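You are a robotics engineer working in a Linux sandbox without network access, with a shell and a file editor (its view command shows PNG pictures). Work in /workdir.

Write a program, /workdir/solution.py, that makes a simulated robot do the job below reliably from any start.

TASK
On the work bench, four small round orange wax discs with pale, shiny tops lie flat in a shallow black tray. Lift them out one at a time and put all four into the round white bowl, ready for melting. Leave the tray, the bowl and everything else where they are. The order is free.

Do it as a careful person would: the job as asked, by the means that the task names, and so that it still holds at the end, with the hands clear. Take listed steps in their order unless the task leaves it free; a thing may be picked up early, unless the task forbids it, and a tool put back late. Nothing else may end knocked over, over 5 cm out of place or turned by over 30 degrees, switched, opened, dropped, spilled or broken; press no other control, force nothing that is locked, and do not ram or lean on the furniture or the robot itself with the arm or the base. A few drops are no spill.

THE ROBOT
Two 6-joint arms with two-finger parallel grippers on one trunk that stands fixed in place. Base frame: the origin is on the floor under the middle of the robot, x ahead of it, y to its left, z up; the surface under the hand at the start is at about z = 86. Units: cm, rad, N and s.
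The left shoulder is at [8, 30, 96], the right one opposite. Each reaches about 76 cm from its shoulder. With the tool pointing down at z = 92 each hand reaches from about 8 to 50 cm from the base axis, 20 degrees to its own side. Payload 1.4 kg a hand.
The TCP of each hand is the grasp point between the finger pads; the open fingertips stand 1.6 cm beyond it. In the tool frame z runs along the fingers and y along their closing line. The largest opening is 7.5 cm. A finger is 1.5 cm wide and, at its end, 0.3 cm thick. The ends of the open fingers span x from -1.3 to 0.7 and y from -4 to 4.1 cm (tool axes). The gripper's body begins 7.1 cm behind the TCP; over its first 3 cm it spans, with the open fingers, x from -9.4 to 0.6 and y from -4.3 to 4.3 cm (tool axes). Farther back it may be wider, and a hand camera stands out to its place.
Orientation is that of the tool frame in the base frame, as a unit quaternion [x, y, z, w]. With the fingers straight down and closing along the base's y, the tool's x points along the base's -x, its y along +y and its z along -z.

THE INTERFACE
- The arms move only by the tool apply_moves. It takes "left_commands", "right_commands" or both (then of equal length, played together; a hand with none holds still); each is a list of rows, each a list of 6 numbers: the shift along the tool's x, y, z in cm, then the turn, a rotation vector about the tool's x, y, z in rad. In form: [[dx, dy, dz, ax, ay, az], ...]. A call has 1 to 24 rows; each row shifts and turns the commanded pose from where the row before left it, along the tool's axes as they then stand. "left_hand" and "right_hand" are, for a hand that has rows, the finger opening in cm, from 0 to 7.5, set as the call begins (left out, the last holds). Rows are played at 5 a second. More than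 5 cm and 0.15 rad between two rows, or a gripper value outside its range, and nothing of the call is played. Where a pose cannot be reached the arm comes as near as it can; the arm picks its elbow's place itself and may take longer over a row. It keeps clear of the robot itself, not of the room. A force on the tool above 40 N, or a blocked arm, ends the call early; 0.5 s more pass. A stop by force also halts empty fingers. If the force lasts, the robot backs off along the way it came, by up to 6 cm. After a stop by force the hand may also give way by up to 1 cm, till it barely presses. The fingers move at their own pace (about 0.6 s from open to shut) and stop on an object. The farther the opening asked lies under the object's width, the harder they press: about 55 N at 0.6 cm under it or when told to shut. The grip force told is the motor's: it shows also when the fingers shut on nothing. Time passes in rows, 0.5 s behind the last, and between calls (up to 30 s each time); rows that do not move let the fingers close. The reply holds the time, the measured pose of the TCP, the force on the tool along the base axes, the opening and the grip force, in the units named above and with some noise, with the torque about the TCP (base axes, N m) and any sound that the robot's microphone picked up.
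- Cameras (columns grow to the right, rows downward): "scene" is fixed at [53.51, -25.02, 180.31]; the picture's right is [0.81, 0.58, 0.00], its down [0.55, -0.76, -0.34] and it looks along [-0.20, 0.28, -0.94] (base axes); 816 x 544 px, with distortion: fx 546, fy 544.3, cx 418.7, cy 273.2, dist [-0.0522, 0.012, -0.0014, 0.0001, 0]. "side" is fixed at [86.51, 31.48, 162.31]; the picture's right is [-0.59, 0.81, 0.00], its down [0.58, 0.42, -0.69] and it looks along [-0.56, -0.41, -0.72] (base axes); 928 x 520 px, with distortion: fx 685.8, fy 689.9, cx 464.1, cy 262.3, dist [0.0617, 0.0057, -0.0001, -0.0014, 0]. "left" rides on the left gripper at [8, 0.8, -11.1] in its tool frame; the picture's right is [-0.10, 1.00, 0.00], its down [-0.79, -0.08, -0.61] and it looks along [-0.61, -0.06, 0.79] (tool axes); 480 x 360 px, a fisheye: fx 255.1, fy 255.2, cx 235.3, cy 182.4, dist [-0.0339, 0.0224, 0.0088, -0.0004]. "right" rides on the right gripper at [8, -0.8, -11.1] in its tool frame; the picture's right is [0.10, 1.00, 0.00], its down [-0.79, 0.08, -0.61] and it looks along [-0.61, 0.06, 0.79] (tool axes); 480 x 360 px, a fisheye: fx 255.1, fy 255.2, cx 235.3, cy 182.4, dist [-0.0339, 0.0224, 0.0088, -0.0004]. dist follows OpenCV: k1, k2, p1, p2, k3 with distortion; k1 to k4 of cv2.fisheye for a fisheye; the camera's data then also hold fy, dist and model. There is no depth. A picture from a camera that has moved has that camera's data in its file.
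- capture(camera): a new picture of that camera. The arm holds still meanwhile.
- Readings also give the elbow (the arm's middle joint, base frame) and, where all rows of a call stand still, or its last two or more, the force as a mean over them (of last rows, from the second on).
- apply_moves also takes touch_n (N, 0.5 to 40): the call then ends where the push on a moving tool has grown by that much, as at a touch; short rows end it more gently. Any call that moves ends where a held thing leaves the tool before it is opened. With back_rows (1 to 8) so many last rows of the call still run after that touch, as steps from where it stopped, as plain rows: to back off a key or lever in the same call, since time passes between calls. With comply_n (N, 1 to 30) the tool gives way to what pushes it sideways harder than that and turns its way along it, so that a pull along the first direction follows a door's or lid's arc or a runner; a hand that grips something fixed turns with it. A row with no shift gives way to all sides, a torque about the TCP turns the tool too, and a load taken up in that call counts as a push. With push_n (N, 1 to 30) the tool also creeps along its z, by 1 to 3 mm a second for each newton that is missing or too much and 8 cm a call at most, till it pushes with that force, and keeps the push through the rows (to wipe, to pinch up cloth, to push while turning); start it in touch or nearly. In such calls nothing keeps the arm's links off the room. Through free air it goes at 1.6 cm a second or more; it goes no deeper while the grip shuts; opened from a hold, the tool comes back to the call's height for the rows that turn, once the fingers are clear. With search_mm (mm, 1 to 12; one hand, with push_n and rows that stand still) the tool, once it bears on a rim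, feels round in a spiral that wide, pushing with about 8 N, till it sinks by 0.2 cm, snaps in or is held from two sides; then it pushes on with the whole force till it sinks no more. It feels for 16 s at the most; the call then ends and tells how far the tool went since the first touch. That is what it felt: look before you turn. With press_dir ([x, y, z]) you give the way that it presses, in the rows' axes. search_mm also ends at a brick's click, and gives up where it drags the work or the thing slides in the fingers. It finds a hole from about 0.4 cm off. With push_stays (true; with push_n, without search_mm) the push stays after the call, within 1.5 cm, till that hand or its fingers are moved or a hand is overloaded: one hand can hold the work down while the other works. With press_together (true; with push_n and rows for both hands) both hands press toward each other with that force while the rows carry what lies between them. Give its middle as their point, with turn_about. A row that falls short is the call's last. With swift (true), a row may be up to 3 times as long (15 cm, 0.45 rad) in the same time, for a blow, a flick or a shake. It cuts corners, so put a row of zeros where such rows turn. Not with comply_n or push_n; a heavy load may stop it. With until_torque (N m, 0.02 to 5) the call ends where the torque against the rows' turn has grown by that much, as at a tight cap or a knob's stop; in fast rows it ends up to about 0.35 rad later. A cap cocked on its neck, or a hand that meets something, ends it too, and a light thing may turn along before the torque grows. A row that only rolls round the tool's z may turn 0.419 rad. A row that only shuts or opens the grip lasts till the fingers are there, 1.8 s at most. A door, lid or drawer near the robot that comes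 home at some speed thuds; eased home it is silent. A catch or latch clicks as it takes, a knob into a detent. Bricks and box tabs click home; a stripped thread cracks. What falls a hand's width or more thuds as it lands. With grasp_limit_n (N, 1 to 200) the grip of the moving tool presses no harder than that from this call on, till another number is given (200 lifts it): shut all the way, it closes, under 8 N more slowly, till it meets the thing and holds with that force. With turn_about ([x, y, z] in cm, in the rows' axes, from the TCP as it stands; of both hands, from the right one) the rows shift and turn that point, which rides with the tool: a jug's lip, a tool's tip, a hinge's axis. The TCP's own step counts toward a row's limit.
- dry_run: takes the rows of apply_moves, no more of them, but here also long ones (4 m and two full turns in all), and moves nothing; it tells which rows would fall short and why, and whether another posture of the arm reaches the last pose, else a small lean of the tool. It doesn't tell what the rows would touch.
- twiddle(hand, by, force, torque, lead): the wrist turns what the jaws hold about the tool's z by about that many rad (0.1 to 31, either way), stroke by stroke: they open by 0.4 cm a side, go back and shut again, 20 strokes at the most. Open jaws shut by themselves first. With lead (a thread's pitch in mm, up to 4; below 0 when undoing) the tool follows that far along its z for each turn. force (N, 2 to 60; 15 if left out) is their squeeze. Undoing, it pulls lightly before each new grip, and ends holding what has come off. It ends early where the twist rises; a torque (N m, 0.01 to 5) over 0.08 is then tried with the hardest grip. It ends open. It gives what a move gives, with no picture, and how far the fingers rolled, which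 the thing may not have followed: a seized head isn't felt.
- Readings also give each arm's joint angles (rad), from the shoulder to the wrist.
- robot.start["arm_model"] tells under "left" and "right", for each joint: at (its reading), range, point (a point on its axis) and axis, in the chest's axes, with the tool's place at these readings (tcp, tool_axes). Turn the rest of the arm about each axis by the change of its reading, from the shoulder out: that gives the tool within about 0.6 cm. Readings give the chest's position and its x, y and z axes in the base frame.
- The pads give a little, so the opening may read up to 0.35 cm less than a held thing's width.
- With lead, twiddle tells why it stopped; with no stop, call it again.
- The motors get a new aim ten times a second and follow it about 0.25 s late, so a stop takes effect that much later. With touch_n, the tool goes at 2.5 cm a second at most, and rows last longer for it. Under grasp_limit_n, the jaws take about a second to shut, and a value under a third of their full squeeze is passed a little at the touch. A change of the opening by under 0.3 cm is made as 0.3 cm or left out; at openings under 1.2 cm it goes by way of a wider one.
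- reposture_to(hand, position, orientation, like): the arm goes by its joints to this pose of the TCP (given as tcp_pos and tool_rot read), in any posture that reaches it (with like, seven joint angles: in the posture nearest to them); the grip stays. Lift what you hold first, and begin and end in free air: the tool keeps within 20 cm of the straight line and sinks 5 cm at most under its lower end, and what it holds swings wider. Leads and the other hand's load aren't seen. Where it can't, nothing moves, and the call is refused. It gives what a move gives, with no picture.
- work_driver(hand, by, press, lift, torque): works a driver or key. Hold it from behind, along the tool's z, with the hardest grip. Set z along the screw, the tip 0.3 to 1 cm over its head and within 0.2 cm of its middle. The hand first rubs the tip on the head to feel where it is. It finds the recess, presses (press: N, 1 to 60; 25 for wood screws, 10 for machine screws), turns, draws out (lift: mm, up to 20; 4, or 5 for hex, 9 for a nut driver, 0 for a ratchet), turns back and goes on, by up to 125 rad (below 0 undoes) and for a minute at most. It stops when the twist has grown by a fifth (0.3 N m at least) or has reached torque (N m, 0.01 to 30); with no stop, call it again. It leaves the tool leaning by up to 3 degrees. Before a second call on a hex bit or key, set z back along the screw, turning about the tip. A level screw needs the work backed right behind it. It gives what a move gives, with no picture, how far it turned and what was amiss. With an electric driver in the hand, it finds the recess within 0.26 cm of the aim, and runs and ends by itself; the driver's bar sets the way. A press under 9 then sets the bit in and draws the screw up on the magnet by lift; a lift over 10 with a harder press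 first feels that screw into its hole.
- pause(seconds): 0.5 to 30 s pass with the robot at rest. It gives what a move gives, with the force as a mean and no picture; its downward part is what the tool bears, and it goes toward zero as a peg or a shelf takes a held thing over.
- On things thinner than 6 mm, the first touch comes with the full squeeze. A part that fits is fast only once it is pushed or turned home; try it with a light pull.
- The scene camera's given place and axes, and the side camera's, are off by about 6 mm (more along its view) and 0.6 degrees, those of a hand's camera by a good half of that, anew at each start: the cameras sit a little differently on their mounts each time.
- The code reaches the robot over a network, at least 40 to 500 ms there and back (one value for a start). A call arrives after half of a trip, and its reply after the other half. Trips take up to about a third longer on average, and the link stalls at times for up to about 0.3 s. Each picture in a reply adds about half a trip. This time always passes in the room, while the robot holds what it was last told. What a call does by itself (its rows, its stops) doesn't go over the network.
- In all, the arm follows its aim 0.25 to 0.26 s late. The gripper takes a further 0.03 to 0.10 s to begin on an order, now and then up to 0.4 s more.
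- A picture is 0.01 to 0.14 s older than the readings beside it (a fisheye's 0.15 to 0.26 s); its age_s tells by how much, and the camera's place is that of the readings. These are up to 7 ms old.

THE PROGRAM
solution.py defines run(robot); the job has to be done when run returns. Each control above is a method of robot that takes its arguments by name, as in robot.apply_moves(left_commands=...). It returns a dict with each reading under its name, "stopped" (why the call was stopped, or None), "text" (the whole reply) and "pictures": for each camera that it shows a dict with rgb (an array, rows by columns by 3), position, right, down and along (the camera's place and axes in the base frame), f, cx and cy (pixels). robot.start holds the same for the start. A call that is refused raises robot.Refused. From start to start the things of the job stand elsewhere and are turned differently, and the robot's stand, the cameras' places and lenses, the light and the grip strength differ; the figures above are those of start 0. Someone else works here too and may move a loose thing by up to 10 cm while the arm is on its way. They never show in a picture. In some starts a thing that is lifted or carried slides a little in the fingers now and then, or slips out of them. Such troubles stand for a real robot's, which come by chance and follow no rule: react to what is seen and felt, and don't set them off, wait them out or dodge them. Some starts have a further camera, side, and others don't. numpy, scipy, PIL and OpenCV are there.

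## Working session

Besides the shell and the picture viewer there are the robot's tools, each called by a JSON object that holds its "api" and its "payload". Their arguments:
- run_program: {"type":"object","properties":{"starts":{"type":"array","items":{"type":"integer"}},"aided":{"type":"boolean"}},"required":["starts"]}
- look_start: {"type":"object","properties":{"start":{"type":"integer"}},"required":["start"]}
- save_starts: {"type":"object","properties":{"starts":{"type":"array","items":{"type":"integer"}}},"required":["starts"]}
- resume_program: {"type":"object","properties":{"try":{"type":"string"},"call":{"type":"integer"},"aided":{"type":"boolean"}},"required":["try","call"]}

Start 0 reads:
clock: 0.0
left_tcp_pos: [39.93, 29.71, 88.57]
left_tool_rot: [0.005, 1.0, -0.003, 0.004]
left_wrist_force: [-0.2, 0.1, -0.5]
left_torque: [-0.02, -0.01, -0.01]
left_gripper_width: 7.5
left_grasp_force: 0.0
left_joint angles: [0.005, 0.466, 0.0, 1.623, 1.044, 1.564, -0.005]
left_elbow: [19.91, 29.91, 119.6]
right_tcp_pos: [39.75, -30.05, 88.55]
right_tool_rot: [-0.001, 1.0, 0.003, 0.003]
right_wrist_force: [0.3, 0.0, 1.2]
right_torque: [0.03, -0.03, 0.01]
right_gripper_width: 7.5
right_grasp_force: 0.0
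right_joint angles: [-0.003, 0.464, 0.0, 1.628, 1.044, 1.566, -0.007]
right_elbow: [19.8, -30.11, 119.61]
chest position: [-0.01, -0.0, 96.0]
chest axes: [[1.0, 0.0, 0.0], [0.0, 1.0, 0.0], [0.0, 0.0, 1.0]]
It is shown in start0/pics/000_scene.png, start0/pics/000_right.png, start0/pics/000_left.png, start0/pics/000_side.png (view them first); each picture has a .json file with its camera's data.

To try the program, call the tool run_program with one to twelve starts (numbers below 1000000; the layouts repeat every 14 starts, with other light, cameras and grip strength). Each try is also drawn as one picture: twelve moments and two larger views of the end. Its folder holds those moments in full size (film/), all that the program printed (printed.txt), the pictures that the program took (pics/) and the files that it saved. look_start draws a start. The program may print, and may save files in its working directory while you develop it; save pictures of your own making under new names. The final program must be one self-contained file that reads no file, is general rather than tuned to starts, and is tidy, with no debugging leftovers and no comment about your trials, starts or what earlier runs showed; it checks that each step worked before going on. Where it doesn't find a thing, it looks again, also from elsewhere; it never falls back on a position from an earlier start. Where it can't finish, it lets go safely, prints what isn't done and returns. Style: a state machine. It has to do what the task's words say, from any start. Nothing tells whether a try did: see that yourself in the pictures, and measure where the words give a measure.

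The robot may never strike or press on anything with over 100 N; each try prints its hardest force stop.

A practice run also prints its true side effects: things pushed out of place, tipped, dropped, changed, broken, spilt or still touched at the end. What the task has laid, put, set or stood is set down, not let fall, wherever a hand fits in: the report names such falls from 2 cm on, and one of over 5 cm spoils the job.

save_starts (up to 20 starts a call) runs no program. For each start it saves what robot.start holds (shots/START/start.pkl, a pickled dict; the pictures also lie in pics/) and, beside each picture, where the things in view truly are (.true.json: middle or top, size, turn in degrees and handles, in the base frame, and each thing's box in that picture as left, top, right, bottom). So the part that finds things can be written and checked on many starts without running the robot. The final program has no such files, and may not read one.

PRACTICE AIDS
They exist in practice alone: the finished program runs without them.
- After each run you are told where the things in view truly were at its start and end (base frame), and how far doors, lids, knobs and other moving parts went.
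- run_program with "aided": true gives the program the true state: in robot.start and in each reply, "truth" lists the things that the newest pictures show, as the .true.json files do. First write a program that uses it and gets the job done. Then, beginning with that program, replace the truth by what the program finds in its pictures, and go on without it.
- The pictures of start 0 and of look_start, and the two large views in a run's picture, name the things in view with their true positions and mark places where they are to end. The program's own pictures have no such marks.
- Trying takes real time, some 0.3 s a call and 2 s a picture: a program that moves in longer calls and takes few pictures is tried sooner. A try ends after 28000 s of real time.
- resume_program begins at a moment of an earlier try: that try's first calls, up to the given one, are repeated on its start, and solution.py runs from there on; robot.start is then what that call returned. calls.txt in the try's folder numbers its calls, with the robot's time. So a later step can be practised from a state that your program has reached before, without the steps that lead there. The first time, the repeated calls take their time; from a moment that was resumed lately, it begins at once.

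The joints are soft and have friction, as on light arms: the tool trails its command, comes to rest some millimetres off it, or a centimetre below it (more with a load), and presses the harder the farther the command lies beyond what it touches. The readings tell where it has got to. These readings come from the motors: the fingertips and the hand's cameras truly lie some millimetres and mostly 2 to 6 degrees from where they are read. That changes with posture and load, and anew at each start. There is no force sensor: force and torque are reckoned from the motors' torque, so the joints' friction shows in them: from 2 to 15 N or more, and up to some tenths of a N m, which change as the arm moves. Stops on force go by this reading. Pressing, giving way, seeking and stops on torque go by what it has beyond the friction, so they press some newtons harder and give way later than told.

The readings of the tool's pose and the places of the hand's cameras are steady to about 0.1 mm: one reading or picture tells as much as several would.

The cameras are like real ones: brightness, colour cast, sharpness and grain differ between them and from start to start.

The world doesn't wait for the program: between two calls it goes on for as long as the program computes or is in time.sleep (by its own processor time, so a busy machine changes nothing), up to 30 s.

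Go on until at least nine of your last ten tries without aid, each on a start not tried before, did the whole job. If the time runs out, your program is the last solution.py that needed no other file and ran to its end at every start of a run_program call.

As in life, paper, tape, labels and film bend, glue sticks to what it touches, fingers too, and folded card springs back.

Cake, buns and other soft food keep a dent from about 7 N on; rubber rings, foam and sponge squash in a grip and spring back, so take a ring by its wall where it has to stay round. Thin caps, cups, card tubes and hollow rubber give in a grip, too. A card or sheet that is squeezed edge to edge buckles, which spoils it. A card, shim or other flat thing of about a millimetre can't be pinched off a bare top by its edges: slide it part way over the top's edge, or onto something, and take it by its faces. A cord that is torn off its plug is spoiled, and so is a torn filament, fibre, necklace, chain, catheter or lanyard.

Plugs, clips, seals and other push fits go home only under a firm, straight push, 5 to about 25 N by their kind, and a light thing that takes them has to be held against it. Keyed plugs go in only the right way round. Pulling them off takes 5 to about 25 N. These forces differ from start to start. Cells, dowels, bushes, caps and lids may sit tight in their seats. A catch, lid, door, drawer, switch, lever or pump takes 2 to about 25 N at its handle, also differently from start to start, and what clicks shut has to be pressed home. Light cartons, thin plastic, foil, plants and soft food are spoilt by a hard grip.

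```bash
cd /workdir; ls -laR . | head -50; cat start0/pics/*.json; nproc; free -g; python3 -V; pip list 2>/dev/null
```

```text
.:
total 16
drwxr-xr-x  4 agent agent 4096 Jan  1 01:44 .
drwxr-xr-x 22 root  root  4096 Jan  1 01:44 ..
drwxr-xr-x  2 agent agent 4096 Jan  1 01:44 pics
drwxr-xr-x  3 agent agent 4096 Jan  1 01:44 start0

./pics:
total 8
drwxr-xr-x 2 agent agent 4096 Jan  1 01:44 .
drwxr-xr-x 4 agent agent 4096 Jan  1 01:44 ..

./start0:
total 12
drwxr-xr-x 3 agent agent 4096 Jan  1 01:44 .
drwxr-xr-x 4 agent agent 4096 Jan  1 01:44 ..
drwxr-xr-x 2 agent agent 4096 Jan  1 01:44 pics

./start0/pics:
total 1892
drwxr-xr-x 2 agent agent   4096 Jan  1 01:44 .
drwxr-xr-x 3 agent agent   4096 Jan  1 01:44 ..
-rw-r--r-- 1 agent agent    272 Jan  1  1970 000_left.json
-rw-r--r-- 1 agent agent 275193 Jan  1  1970 000_left.png
-rw-r--r-- 1 agent agent    271 Jan  1  1970 000_right.json
-rw-r--r-- 1 agent agent 252746 Jan  1  1970 000_right.png
-rw-r--r-- 1 agent agent    274 Jan  1  1970 000_scene.json
-rw-r--r-- 1 agent agent 664990 Jan  1  1970 000_scene.png
-rw-r--r-- 1 agent agent    273 Jan  1  1970 000_side.json
-rw-r--r-- 1 agent agent 708974 Jan  1  1970 000_side.png
{"position": [31.91, 30.59, 99.59], "right": [0.1092, 0.994, -0.0067], "down": [0.7805, -0.0815, 0.6198], "along": [0.6156, -0.0729, -0.7847], "f": 255.1, "cx": 235.3, "cy": 182.4, "fy": 255.2, "dist": [-0.0339, 0.0224, 0.0088, -0.0004], "model": "fisheye", "age_s": 0.19}{"position": [31.65, -30.84, 99.5], "right": [-0.0993, 0.9951, 0.0042], "down": [0.7833, 0.0756, 0.617], "along": [0.6137, 0.0645, -0.7869], "f": 255.1, "cx": 235.3, "cy": 182.4, "fy": 255.2, "dist": [-0.0339, 0.0224, 0.0088, -0.0004], "model": "fisheye", "age_s": 0.216}{"position": [53.51, -25.02, 180.31], "right": [0.8115, 0.5844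, 0.0], "down": [0.5497, -0.7633, -0.3394], "along": [-0.1983, 0.2754, -0.9407], "f": 546.0, "cx": 418.7, "cy": 273.2, "fy": 544.3, "dist": [-0.0522, 0.012, -0.0014, 0.0001, 0], "model": "radial", "age_s": 0.033}{"position": [86.51, 31.48, 162.31], "right": [-0.5908, 0.8068, 0.0], "down": [0.5804, 0.425, -0.6947], "along": [-0.5605, -0.4104, -0.7193], "f": 685.8, "cx": 464.1, "cy": 262.3, "fy": 689.9, "dist": [0.0617, 0.0057, -0.0001, -0.0014, 0], "model": "radial", "age_s": 0.04}2
               total        used        free      shared  buff/cache   available
Mem:               3           0           3           0           0           3
Swap:              0           0           0
Python 3.13.15
```

View /workdir/start0/pics/000_scene.png

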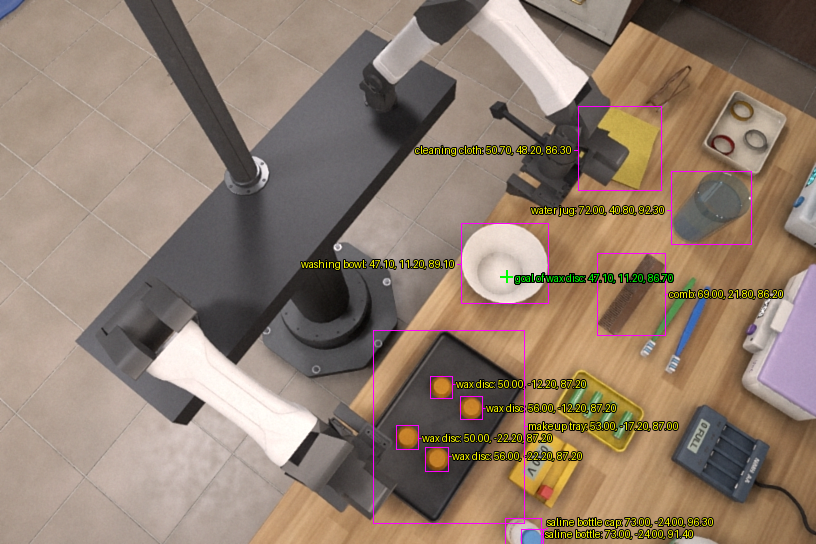

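View /workdir/start0/pics/000_right.png

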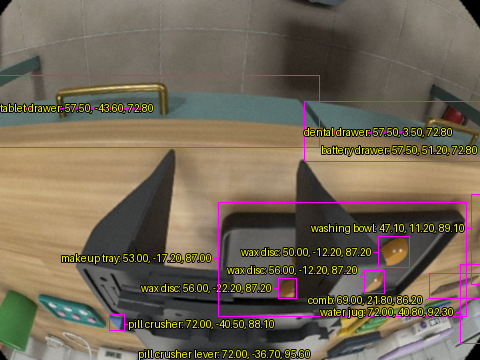

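View /workdir/start0/pics/000_left.png

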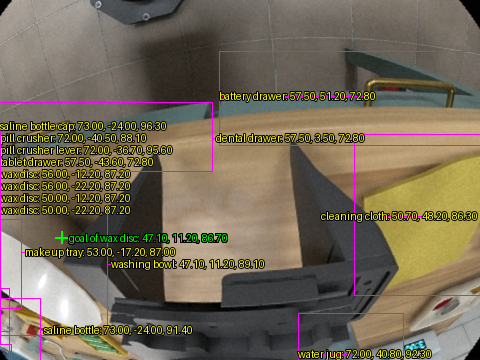

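View /workdir/start0/pics/000_side.png

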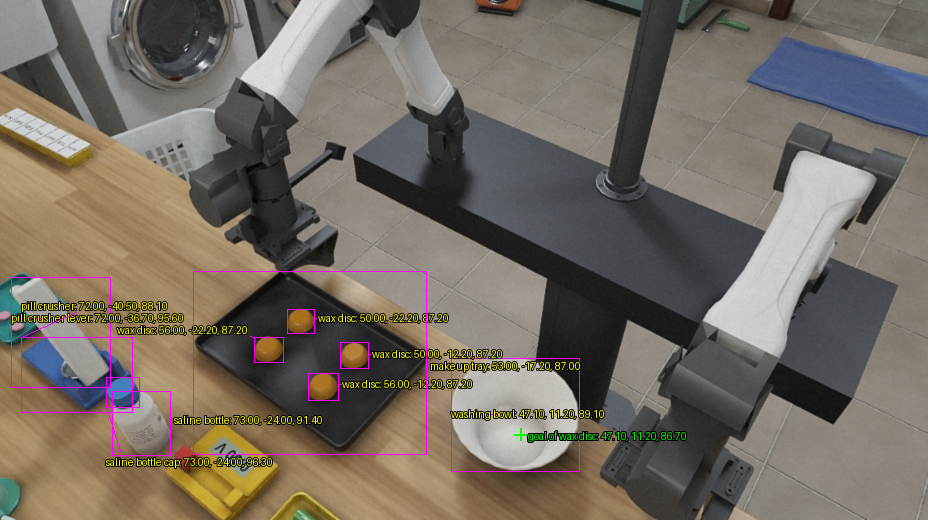

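{"api": "save_starts", "payload": {"starts": [0,1,2,3,4,5,6,7,8,9,10,11,12,13,14,15,16,17,18,19]}}

```text
shots/0: start.pkl, pics/000_scene.true.json, pics/000_right.true.json, pics/000_left.true.json, pics/000_side.true.json
shots/1: start.pkl, pics/000_scene.true.json, pics/000_right.true.json, pics/000_left.true.json, pics/000_side.true.json
shots/2: start.pkl, pics/000_scene.true.json, pics/000_right.true.json, pics/000_left.true.json, pics/000_side.true.json
shots/3: start.pkl, pics/000_scene.true.json, pics/000_right.true.json, pics/000_left.true.json, pics/000_side.true.json
shots/4: start.pkl, pics/000_scene.true.json, pics/000_right.true.json, pics/000_left.true.json, pics/000_side.true.json
shots/5: start.pkl, pics/000_scene.true.json, pics/000_right.true.json, pics/000_left.true.json, pics/000_side.true.json
shots/6: start.pkl, pics/000_scene.true.json, pics/000_right.true.json, pics/000_left.true.json, pics/000_side.true.json
shots/7: start.pkl, pics/000_scene.true.json, pics/000_right.true.json, pics/000_left.true.json, pics/000_side.true.json
shots/8: start.pkl, pics/000_scene.true.json, pics/000_right.true.json, pics/000_left.true.json, pics/000_side.true.json
shots/9: start.pkl, pics/000_scene.true.json, pics/000_right.true.json, pics/000_left.true.json, pics/000_side.true.json
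shots/10: start.pkl, pics/000_scene.true.json, pics/000_right.true.json, pics/000_left.true.json, pics/000_side.true.json
shots/11: start.pkl, pics/000_scene.true.json, pics/000_right.true.json, pics/000_left.true.json, pics/000_side.true.json
shots/12: start.pkl, pics/000_scene.true.json, pics/000_right.true.json, pics/000_left.true.json, pics/000_side.true.json
shots/13: start.pkl, pics/000_scene.true.json, pics/000_right.true.json, pics/000_left.true.json, pics/000_side.true.json
shots/14: start.pkl, pics/000_scene.true.json, pics/000_right.true.json, pics/000_left.true.json, pics/000_side.true.json
shots/15: start.pkl, pics/000_scene.true.json, pics/000_right.true.json, pics/000_left.true.json, pics/000_side.true.json
shots/16: start.pkl, pics/000_scene.true.json, pics/000_right.true.json, pics/000_left.true.json, pics/000_side.true.json
shots/17: start.pkl, pics/000_scene.true.json, pics/000_right.true.json, pics/000_left.true.json, pics/000_side.true.json
shots/18: start.pkl, pics/000_scene.true.json, pics/000_right.true.json, pics/000_left.true.json, pics/000_side.true.json
shots/19: start.pkl, pics/000_scene.true.json, pics/000_right.true.json, pics/000_left.true.json, pics/000_side.true.json
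```

```bash
cd /workdir; ls -R shots | head -40; python3 -c "
import cv2, scipy, numpy; print(cv2.__version__, scipy.__version__, numpy.__version__)"; python3 -c "import matplotlib; print(matplotlib.__version__)"
```

```text
shots:
0
1
10
11
12
13
14
15
16
17
18
19
2
3
4
5
6
7
8
9

shots/0:
pics
start.pkl

shots/0/pics:
000_left.json
000_left.png
000_left.true.json
000_right.json
000_right.png
000_right.true.json
000_scene.json
000_scene.png
000_scene.true.json
000_side.json
000_side.png
000_side.true.json

4.12.0 1.16.1 2.3.5Traceback (most recent call last):
  File "<string>", line 1, in <module>
    import matplotlib; print(matplotlib.__version__)
    ^^^^^^^^^^^^^^^^^
ModuleNotFoundError: No module named 'matplotlib'
```

```bash
cd /workdir; cat shots/0/pics/000_scene.true.json; echo; python3 -c "
import pickle, pprint
s=pickle.load(open('shots/0/start.pkl','rb'))
for k,v in s.items():
    if k=='pictures':
        for c,p in v.items(): print(c,{a:(b if a!='rgb' else b.shape) for a,b in p.items()})
    else: print(k, ':', v)
"
```

```text
{"time_s": 0.0, "things": [{"name": "wax disc", "centre": [50.0, -22.2, 87.2], "size": [3.8, 3.8, 1.6], "yaw": 90.0, "tilt": 0, "foot_top_z": [86.4, 88.0], "box": [396, 425, 418, 449]}, {"name": "washing bowl", "centre": [47.1, 11.2, 89.1], "size": [15.0, 15.0, 6.1], "yaw": -47.0, "tilt": 0, "foot_top_z": [86.0, 92.1], "box": [461, 223, 548, 303]}, {"name": "wax disc", "centre": [50.0, -12.2, 87.2], "size": [3.8, 3.8, 1.6], "yaw": 90.0, "tilt": 0, "foot_top_z": [86.4, 88.0], "box": [430, 376, 452, 398]}, {"name": "wax disc", "centre": [56.0, -22.2, 87.2], "size": [3.8, 3.8, 1.6], "yaw": 90.0, "tilt": 0, "foot_top_z": [86.4, 88.0], "box": [425, 447, 448, 471]}, {"name": "wax disc", "centre": [56.0, -12.2, 87.2], "size": [3.8, 3.8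, 1.6], "yaw": 90.0, "tilt": 0, "foot_top_z": [86.4, 88.0], "box": [460, 396, 482, 419]}, {"name": "makeup tray", "centre": [53.0, -17.2, 87.0], "size": [27.0, 17.0, 2.0], "yaw": 90.0, "tilt": 0, "foot_top_z": [86.0, 88.0], "box": [373, 330, 524, 523]}, {"name": "cleaning cloth", "centre": [50.7, 48.2, 86.3], "corners": [[41.7, 54.6, 86.3], [44.5, 39.1, 86.4], [60.0, 41.6, 86.3], [57.2, 57.1, 86.3]], "top_z": 86.6, "own_corners": [[60.0, 41.6, 86.3], [57.2, 57.1, 86.3], [41.7, 54.6, 86.3], [44.5, 39.1, 86.4]], "lies_open": 1.0, "box": [578, 106, 661, 190]}, {"name": "tablet drawer", "centre": [57.5, -43.6, 72.8], "handles": [[39.0, -43.5, 74.7]], "moves": "slides", "axis": [-1.0, 0.0, 0.0], "now": 0.0, "shut_open": [0.0, 33.0]}, {"name": "comb", "centre": [69.0, 21.8, 86.2], "size": [17.5, 4.0, 0.4], "yaw": -94.0, "tilt": 0, "foot_top_z": [86.0, 86.4], "box": [597, 253, 665, 335]}, {"name": "battery drawer", "centre": [57.5, 51.2, 72.8], "handles": [[39.0, 51.3, 74.7]], "moves": "slides", "axis": [-1.0, 0.0, 0.0], "now": 0.0, "shut_open": [0.0, 33.0]}, {"name": "pill crusher lever", "centre": [72.0, -36.7, 95.6], "handles": [[72.0, -38.1, 101.6]], "moves": "turns", "axis": [1.0, 0.0, 0.0], "pivot": [72.0, -35.0, 89.5], "now": -75.0, "shut_open": [-75.0, 0.0]}, {"name": "pill crusher", "centre": [72.0, -40.5, 88.1], "size": [6.4, 14.0, 4.2], "yaw": 0.0, "tilt": 0, "foot_top_z": [86.0, 90.2]}, {"name": "saline bottle", "centre": [73.0, -24.0, 91.4], "size": [4.2, 4.2, 10.8], "yaw": -90.0, "tilt": 0, "foot_top_z": [86.0, 96.8], "box": [505, 518, 541, 553]}, {"name": "water jug", "centre": [72.0, 40.8, 92.3], "size": [9.2, 9.2, 12.5], "yaw": 90.0, "tilt": 0, "foot_top_z": [86.0, 98.5], "box": [671, 171, 751, 244]}, {"name": "saline bottle cap", "centre": [73.0, -24.0, 96.3],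 "size": [2.8, 2.8, 1.6], "yaw": -90.0, "tilt": 0, "foot_top_z": [95.5, 97.1], "box": [521, 529, 543, 552]}, {"name": "dental drawer", "centre": [57.5, 3.5, 72.8], "handles": [[39.0, 3.6, 74.7]], "moves": "slides", "axis": [-1.0, 0.0, 0.0], "now": 0.0, "shut_open": [0.0, 33.0]}]}
stopped : None
text : clock: 0.0
left_tcp_pos: [39.93, 29.71, 88.57]
left_tool_rot: [0.005, 1.0, -0.003, 0.004]
left_wrist_force: [-0.2, 0.1, -0.5]
left_torque: [-0.02, -0.01, -0.01]
left_gripper_width: 7.5
left_grasp_force: 0.0
left_joint angles: [0.005, 0.466, 0.0, 1.623, 1.044, 1.564, -0.005]
left_elbow: [19.91, 29.91, 119.6]
right_tcp_pos: [39.75, -30.05, 88.55]
right_tool_rot: [-0.001, 1.0, 0.003, 0.003]
right_wrist_force: [0.3, 0.0, 1.2]
right_torque: [0.03, -0.03, 0.01]
right_gripper_width: 7.5
right_grasp_force: 0.0
right_joint angles: [-0.003, 0.464, 0.0, 1.628, 1.044, 1.566, -0.007]
right_elbow: [19.8, -30.11, 119.61]
chest position: [-0.01, -0.0, 96.0]
chest axes: [[1.0, 0.0, 0.0], [0.0, 1.0, 0.0], [0.0, 0.0, 1.0]]
clock : 0.0
left_tcp_pos : [39.93, 29.71, 88.57]
left_tool_rot : [0.005, 1.0, -0.003, 0.004]
left_wrist_force : [-0.2, 0.1, -0.5]
left_torque : [-0.02, -0.01, -0.01]
left_gripper_width : 7.5
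left_grasp_force : 0.0
left_joint angles : [0.005, 0.466, 0.0, 1.623, 1.044, 1.564, -0.005]
left_elbow : [19.91, 29.91, 119.6]
right_tcp_pos : [39.75, -30.05, 88.55]
right_tool_rot : [-0.001, 1.0, 0.003, 0.003]
right_wrist_force : [0.3, 0.0, 1.2]
right_torque : [0.03, -0.03, 0.01]
right_gripper_width : 7.5
right_grasp_force : 0.0
right_joint angles : [-0.003, 0.464, 0.0, 1.628, 1.044, 1.566, -0.007]
right_elbow : [19.8, -30.11, 119.61]
chest position : [-0.01, -0.0, 96.0]
chest axes : [[1.0, 0.0, 0.0], [0.0, 1.0, 0.0], [0.0, 0.0, 1.0]]
scene {'position': array([ 53.51, -25.02, 180.31]), 'right': array([0.8115, 0.5844, 0.    ]), 'down': array([ 0.5497, -0.7633, -0.3394]), 'along': array([-0.1983,  0.2754, -0.9407]), 'f': 546.0, 'cx': 418.7, 'cy': 273.2, 'fy': 544.3, 'dist': array([-0.0522,  0.012 , -0.0014,  0.0001,  0.    ]), 'model': 'radial', 'age_s': 0.033, 'rgb': (544, 816, 3)}
right {'position': array([ 31.65, -30.84,  99.5 ]), 'right': array([-0.0993,  0.9951,  0.0042]), 'down': array([0.7833, 0.0756, 0.617 ]), 'along': array([ 0.6137,  0.0645, -0.7869]), 'f': 255.1, 'cx': 235.3, 'cy': 182.4, 'fy': 255.2, 'dist': array([-0.0339,  0.0224,  0.0088, -0.0004]), 'model': 'fisheye', 'age_s': 0.216, 'rgb': (360, 480, 3)}
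left {'position': array([31.91, 30.59, 99.59]), 'right': array([ 0.1092,  0.994 , -0.0067]), 'down': array([ 0.7805, -0.0815,  0.6198]), 'along': array([ 0.6156, -0.0729, -0.7847]), 'f': 255.1, 'cx': 235.3, 'cy': 182.4, 'fy': 255.2, 'dist': array([-0.0339,  0.0224,  0.0088, -0.0004]), 'model': 'fisheye', 'age_s': 0.19, 'rgb': (360, 480, 3)}
side {'position': array([ 86.51,  31.48, 162.31]), 'right': array([-0.5908,  0.8068,  0.    ]), 'down': array([ 0.5804,  0.425 , -0.6947]), 'along': array([-0.5605, -0.4104, -0.7193]), 'f': 685.8, 'cx': 464.1, 'cy': 262.3, 'fy': 689.9, 'dist': array([ 0.0617,  0.0057, -0.0001, -0.0014,  0.    ]), 'model': 'radial', 'age_s': 0.04, 'rgb': (520, 928, 3)}
arm_model : {'left': {'at': [0.00559, 0.4667, 0.0, 1.62333, 1.04353, 1.56399, -0.00506], 'range': [[-2.58309, 3.01942], [-1.53589, 2.05949], [0.0, 0.0], [0.03491, 3.05433], [-1.53589, 1.53589], [0.03491, 3.10669], [-2.05949, 2.05949]], 'point': [[6.0, 30.0, -4.09], [8.0, 29.99, 0.0], [8.0, 29.99, 0.0], [19.88, 29.92, 23.58], [44.13, 29.78, 16.63], [48.14, 29.76, 9.26], [44.21, 29.76, 5.7]], 'axis': [[0.0, 0.0, -1.0], [0.0057, 1.0, 0.0], [0.0, 0.0, 0.0], [0.0057, 1.0, 0.0], [0.0057, 1.0, 0.0], [1.0, -0.0057, 0.008], [-0.008, 0.0069, 0.9999]], 'slides': [False, False, False, False, False, False, False], 'tcp': [39.92, 29.72, -7.44], 'tool_axes': [[-0.9999, 0.0107, -0.0081], [0.0107, 0.9999, -0.0069], [0.008, -0.0069, -0.9999]]}, 'right': {'at': [-0.00384, 0.46356, 0.0, 1.62926, 1.04441, 1.56504, -0.00628], 'range': [[-2.58309, 3.01942], [-1.53589, 2.05949], [0.0, 0.0], [0.03491, 3.05433], [-1.53589, 1.53589], [0.03491, 3.10669], [-2.05949, 2.05949]], 'point': [[6.0, -30.0, -4.09], [8.0, -30.01, 0.0], [8.0, -30.01, 0.0], [19.81, -30.05, 23.61], [44.03, -30.14, 16.6], [48.02, -30.16, 9.21],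 [44.08, -30.13, 5.67]], 'axis': [[0.0, 0.0, 1.0], [0.0039, 1.0, 0.0], [0.0, 0.0, 0.0], [0.0039, 1.0, 0.0], [0.0039, 1.0, 0.0], [-1.0, 0.0039, -0.0044], [0.0044, 0.0057, -1.0]], 'slides': [False, False, False, False, False, False, False], 'tcp': [39.74, -30.06, -7.45], 'tool_axes': [[-1.0, -0.0025, -0.0044], [-0.0025, 1.0, 0.0057], [0.0044, 0.0057, -1.0]]}}
```

```bash
cd /workdir; mkdir -p dev; cat > dev/mont.py <<'E'
import cv2, numpy as np, sys
def mont(files, out, cols=3, scale=1.0, labels=None):
    ims=[cv2.imread(f) if isinstance(f,str) else f for f in files]
    h=max(i.shape[0] for i in ims); w=max(i.shape[1] for i in ims)
    rows=(len(ims)+cols-1)//cols
    M=np.zeros((rows*h,cols*w,3),np.uint8)
    for k,i in enumerate(ims):
        i=i.copy()
        cv2.putText(i,str(labels[k]) if labels else str(k),(5,22),0,0.7,(0,255,255),2)
        M[k//cols*h:k//cols*h+i.shape[0],k%cols*w:k%cols*w+i.shape[1]]=i
    if scale!=1: M=cv2.resize(M,None,fx=scale,fy=scale,interpolation=cv2.INTER_AREA)
    cv2.imwrite(out,M)
E
cd dev; python3 -c "
from mont import *
for j,r in enumerate([range(0,6),range(6,12),range(12,18)]):
    mont([f'../shots/{i}/pics/000_scene.png' for i in r],f'm{j}.png',2,1.0,list(r))
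"
python3 -c "
import json
for i in range(20):
    t=json.load(open(f'../shots/{i}/pics/000_scene.true.json'))
    c=json.load(open(f'../shots/{i}/pics/000_scene.json'))
    print(i,c['position'],c['f'])
    print(type(t))
    break
"
```

```text
0 [53.51, -25.02, 180.31] 546.0
<class 'dict'>
```

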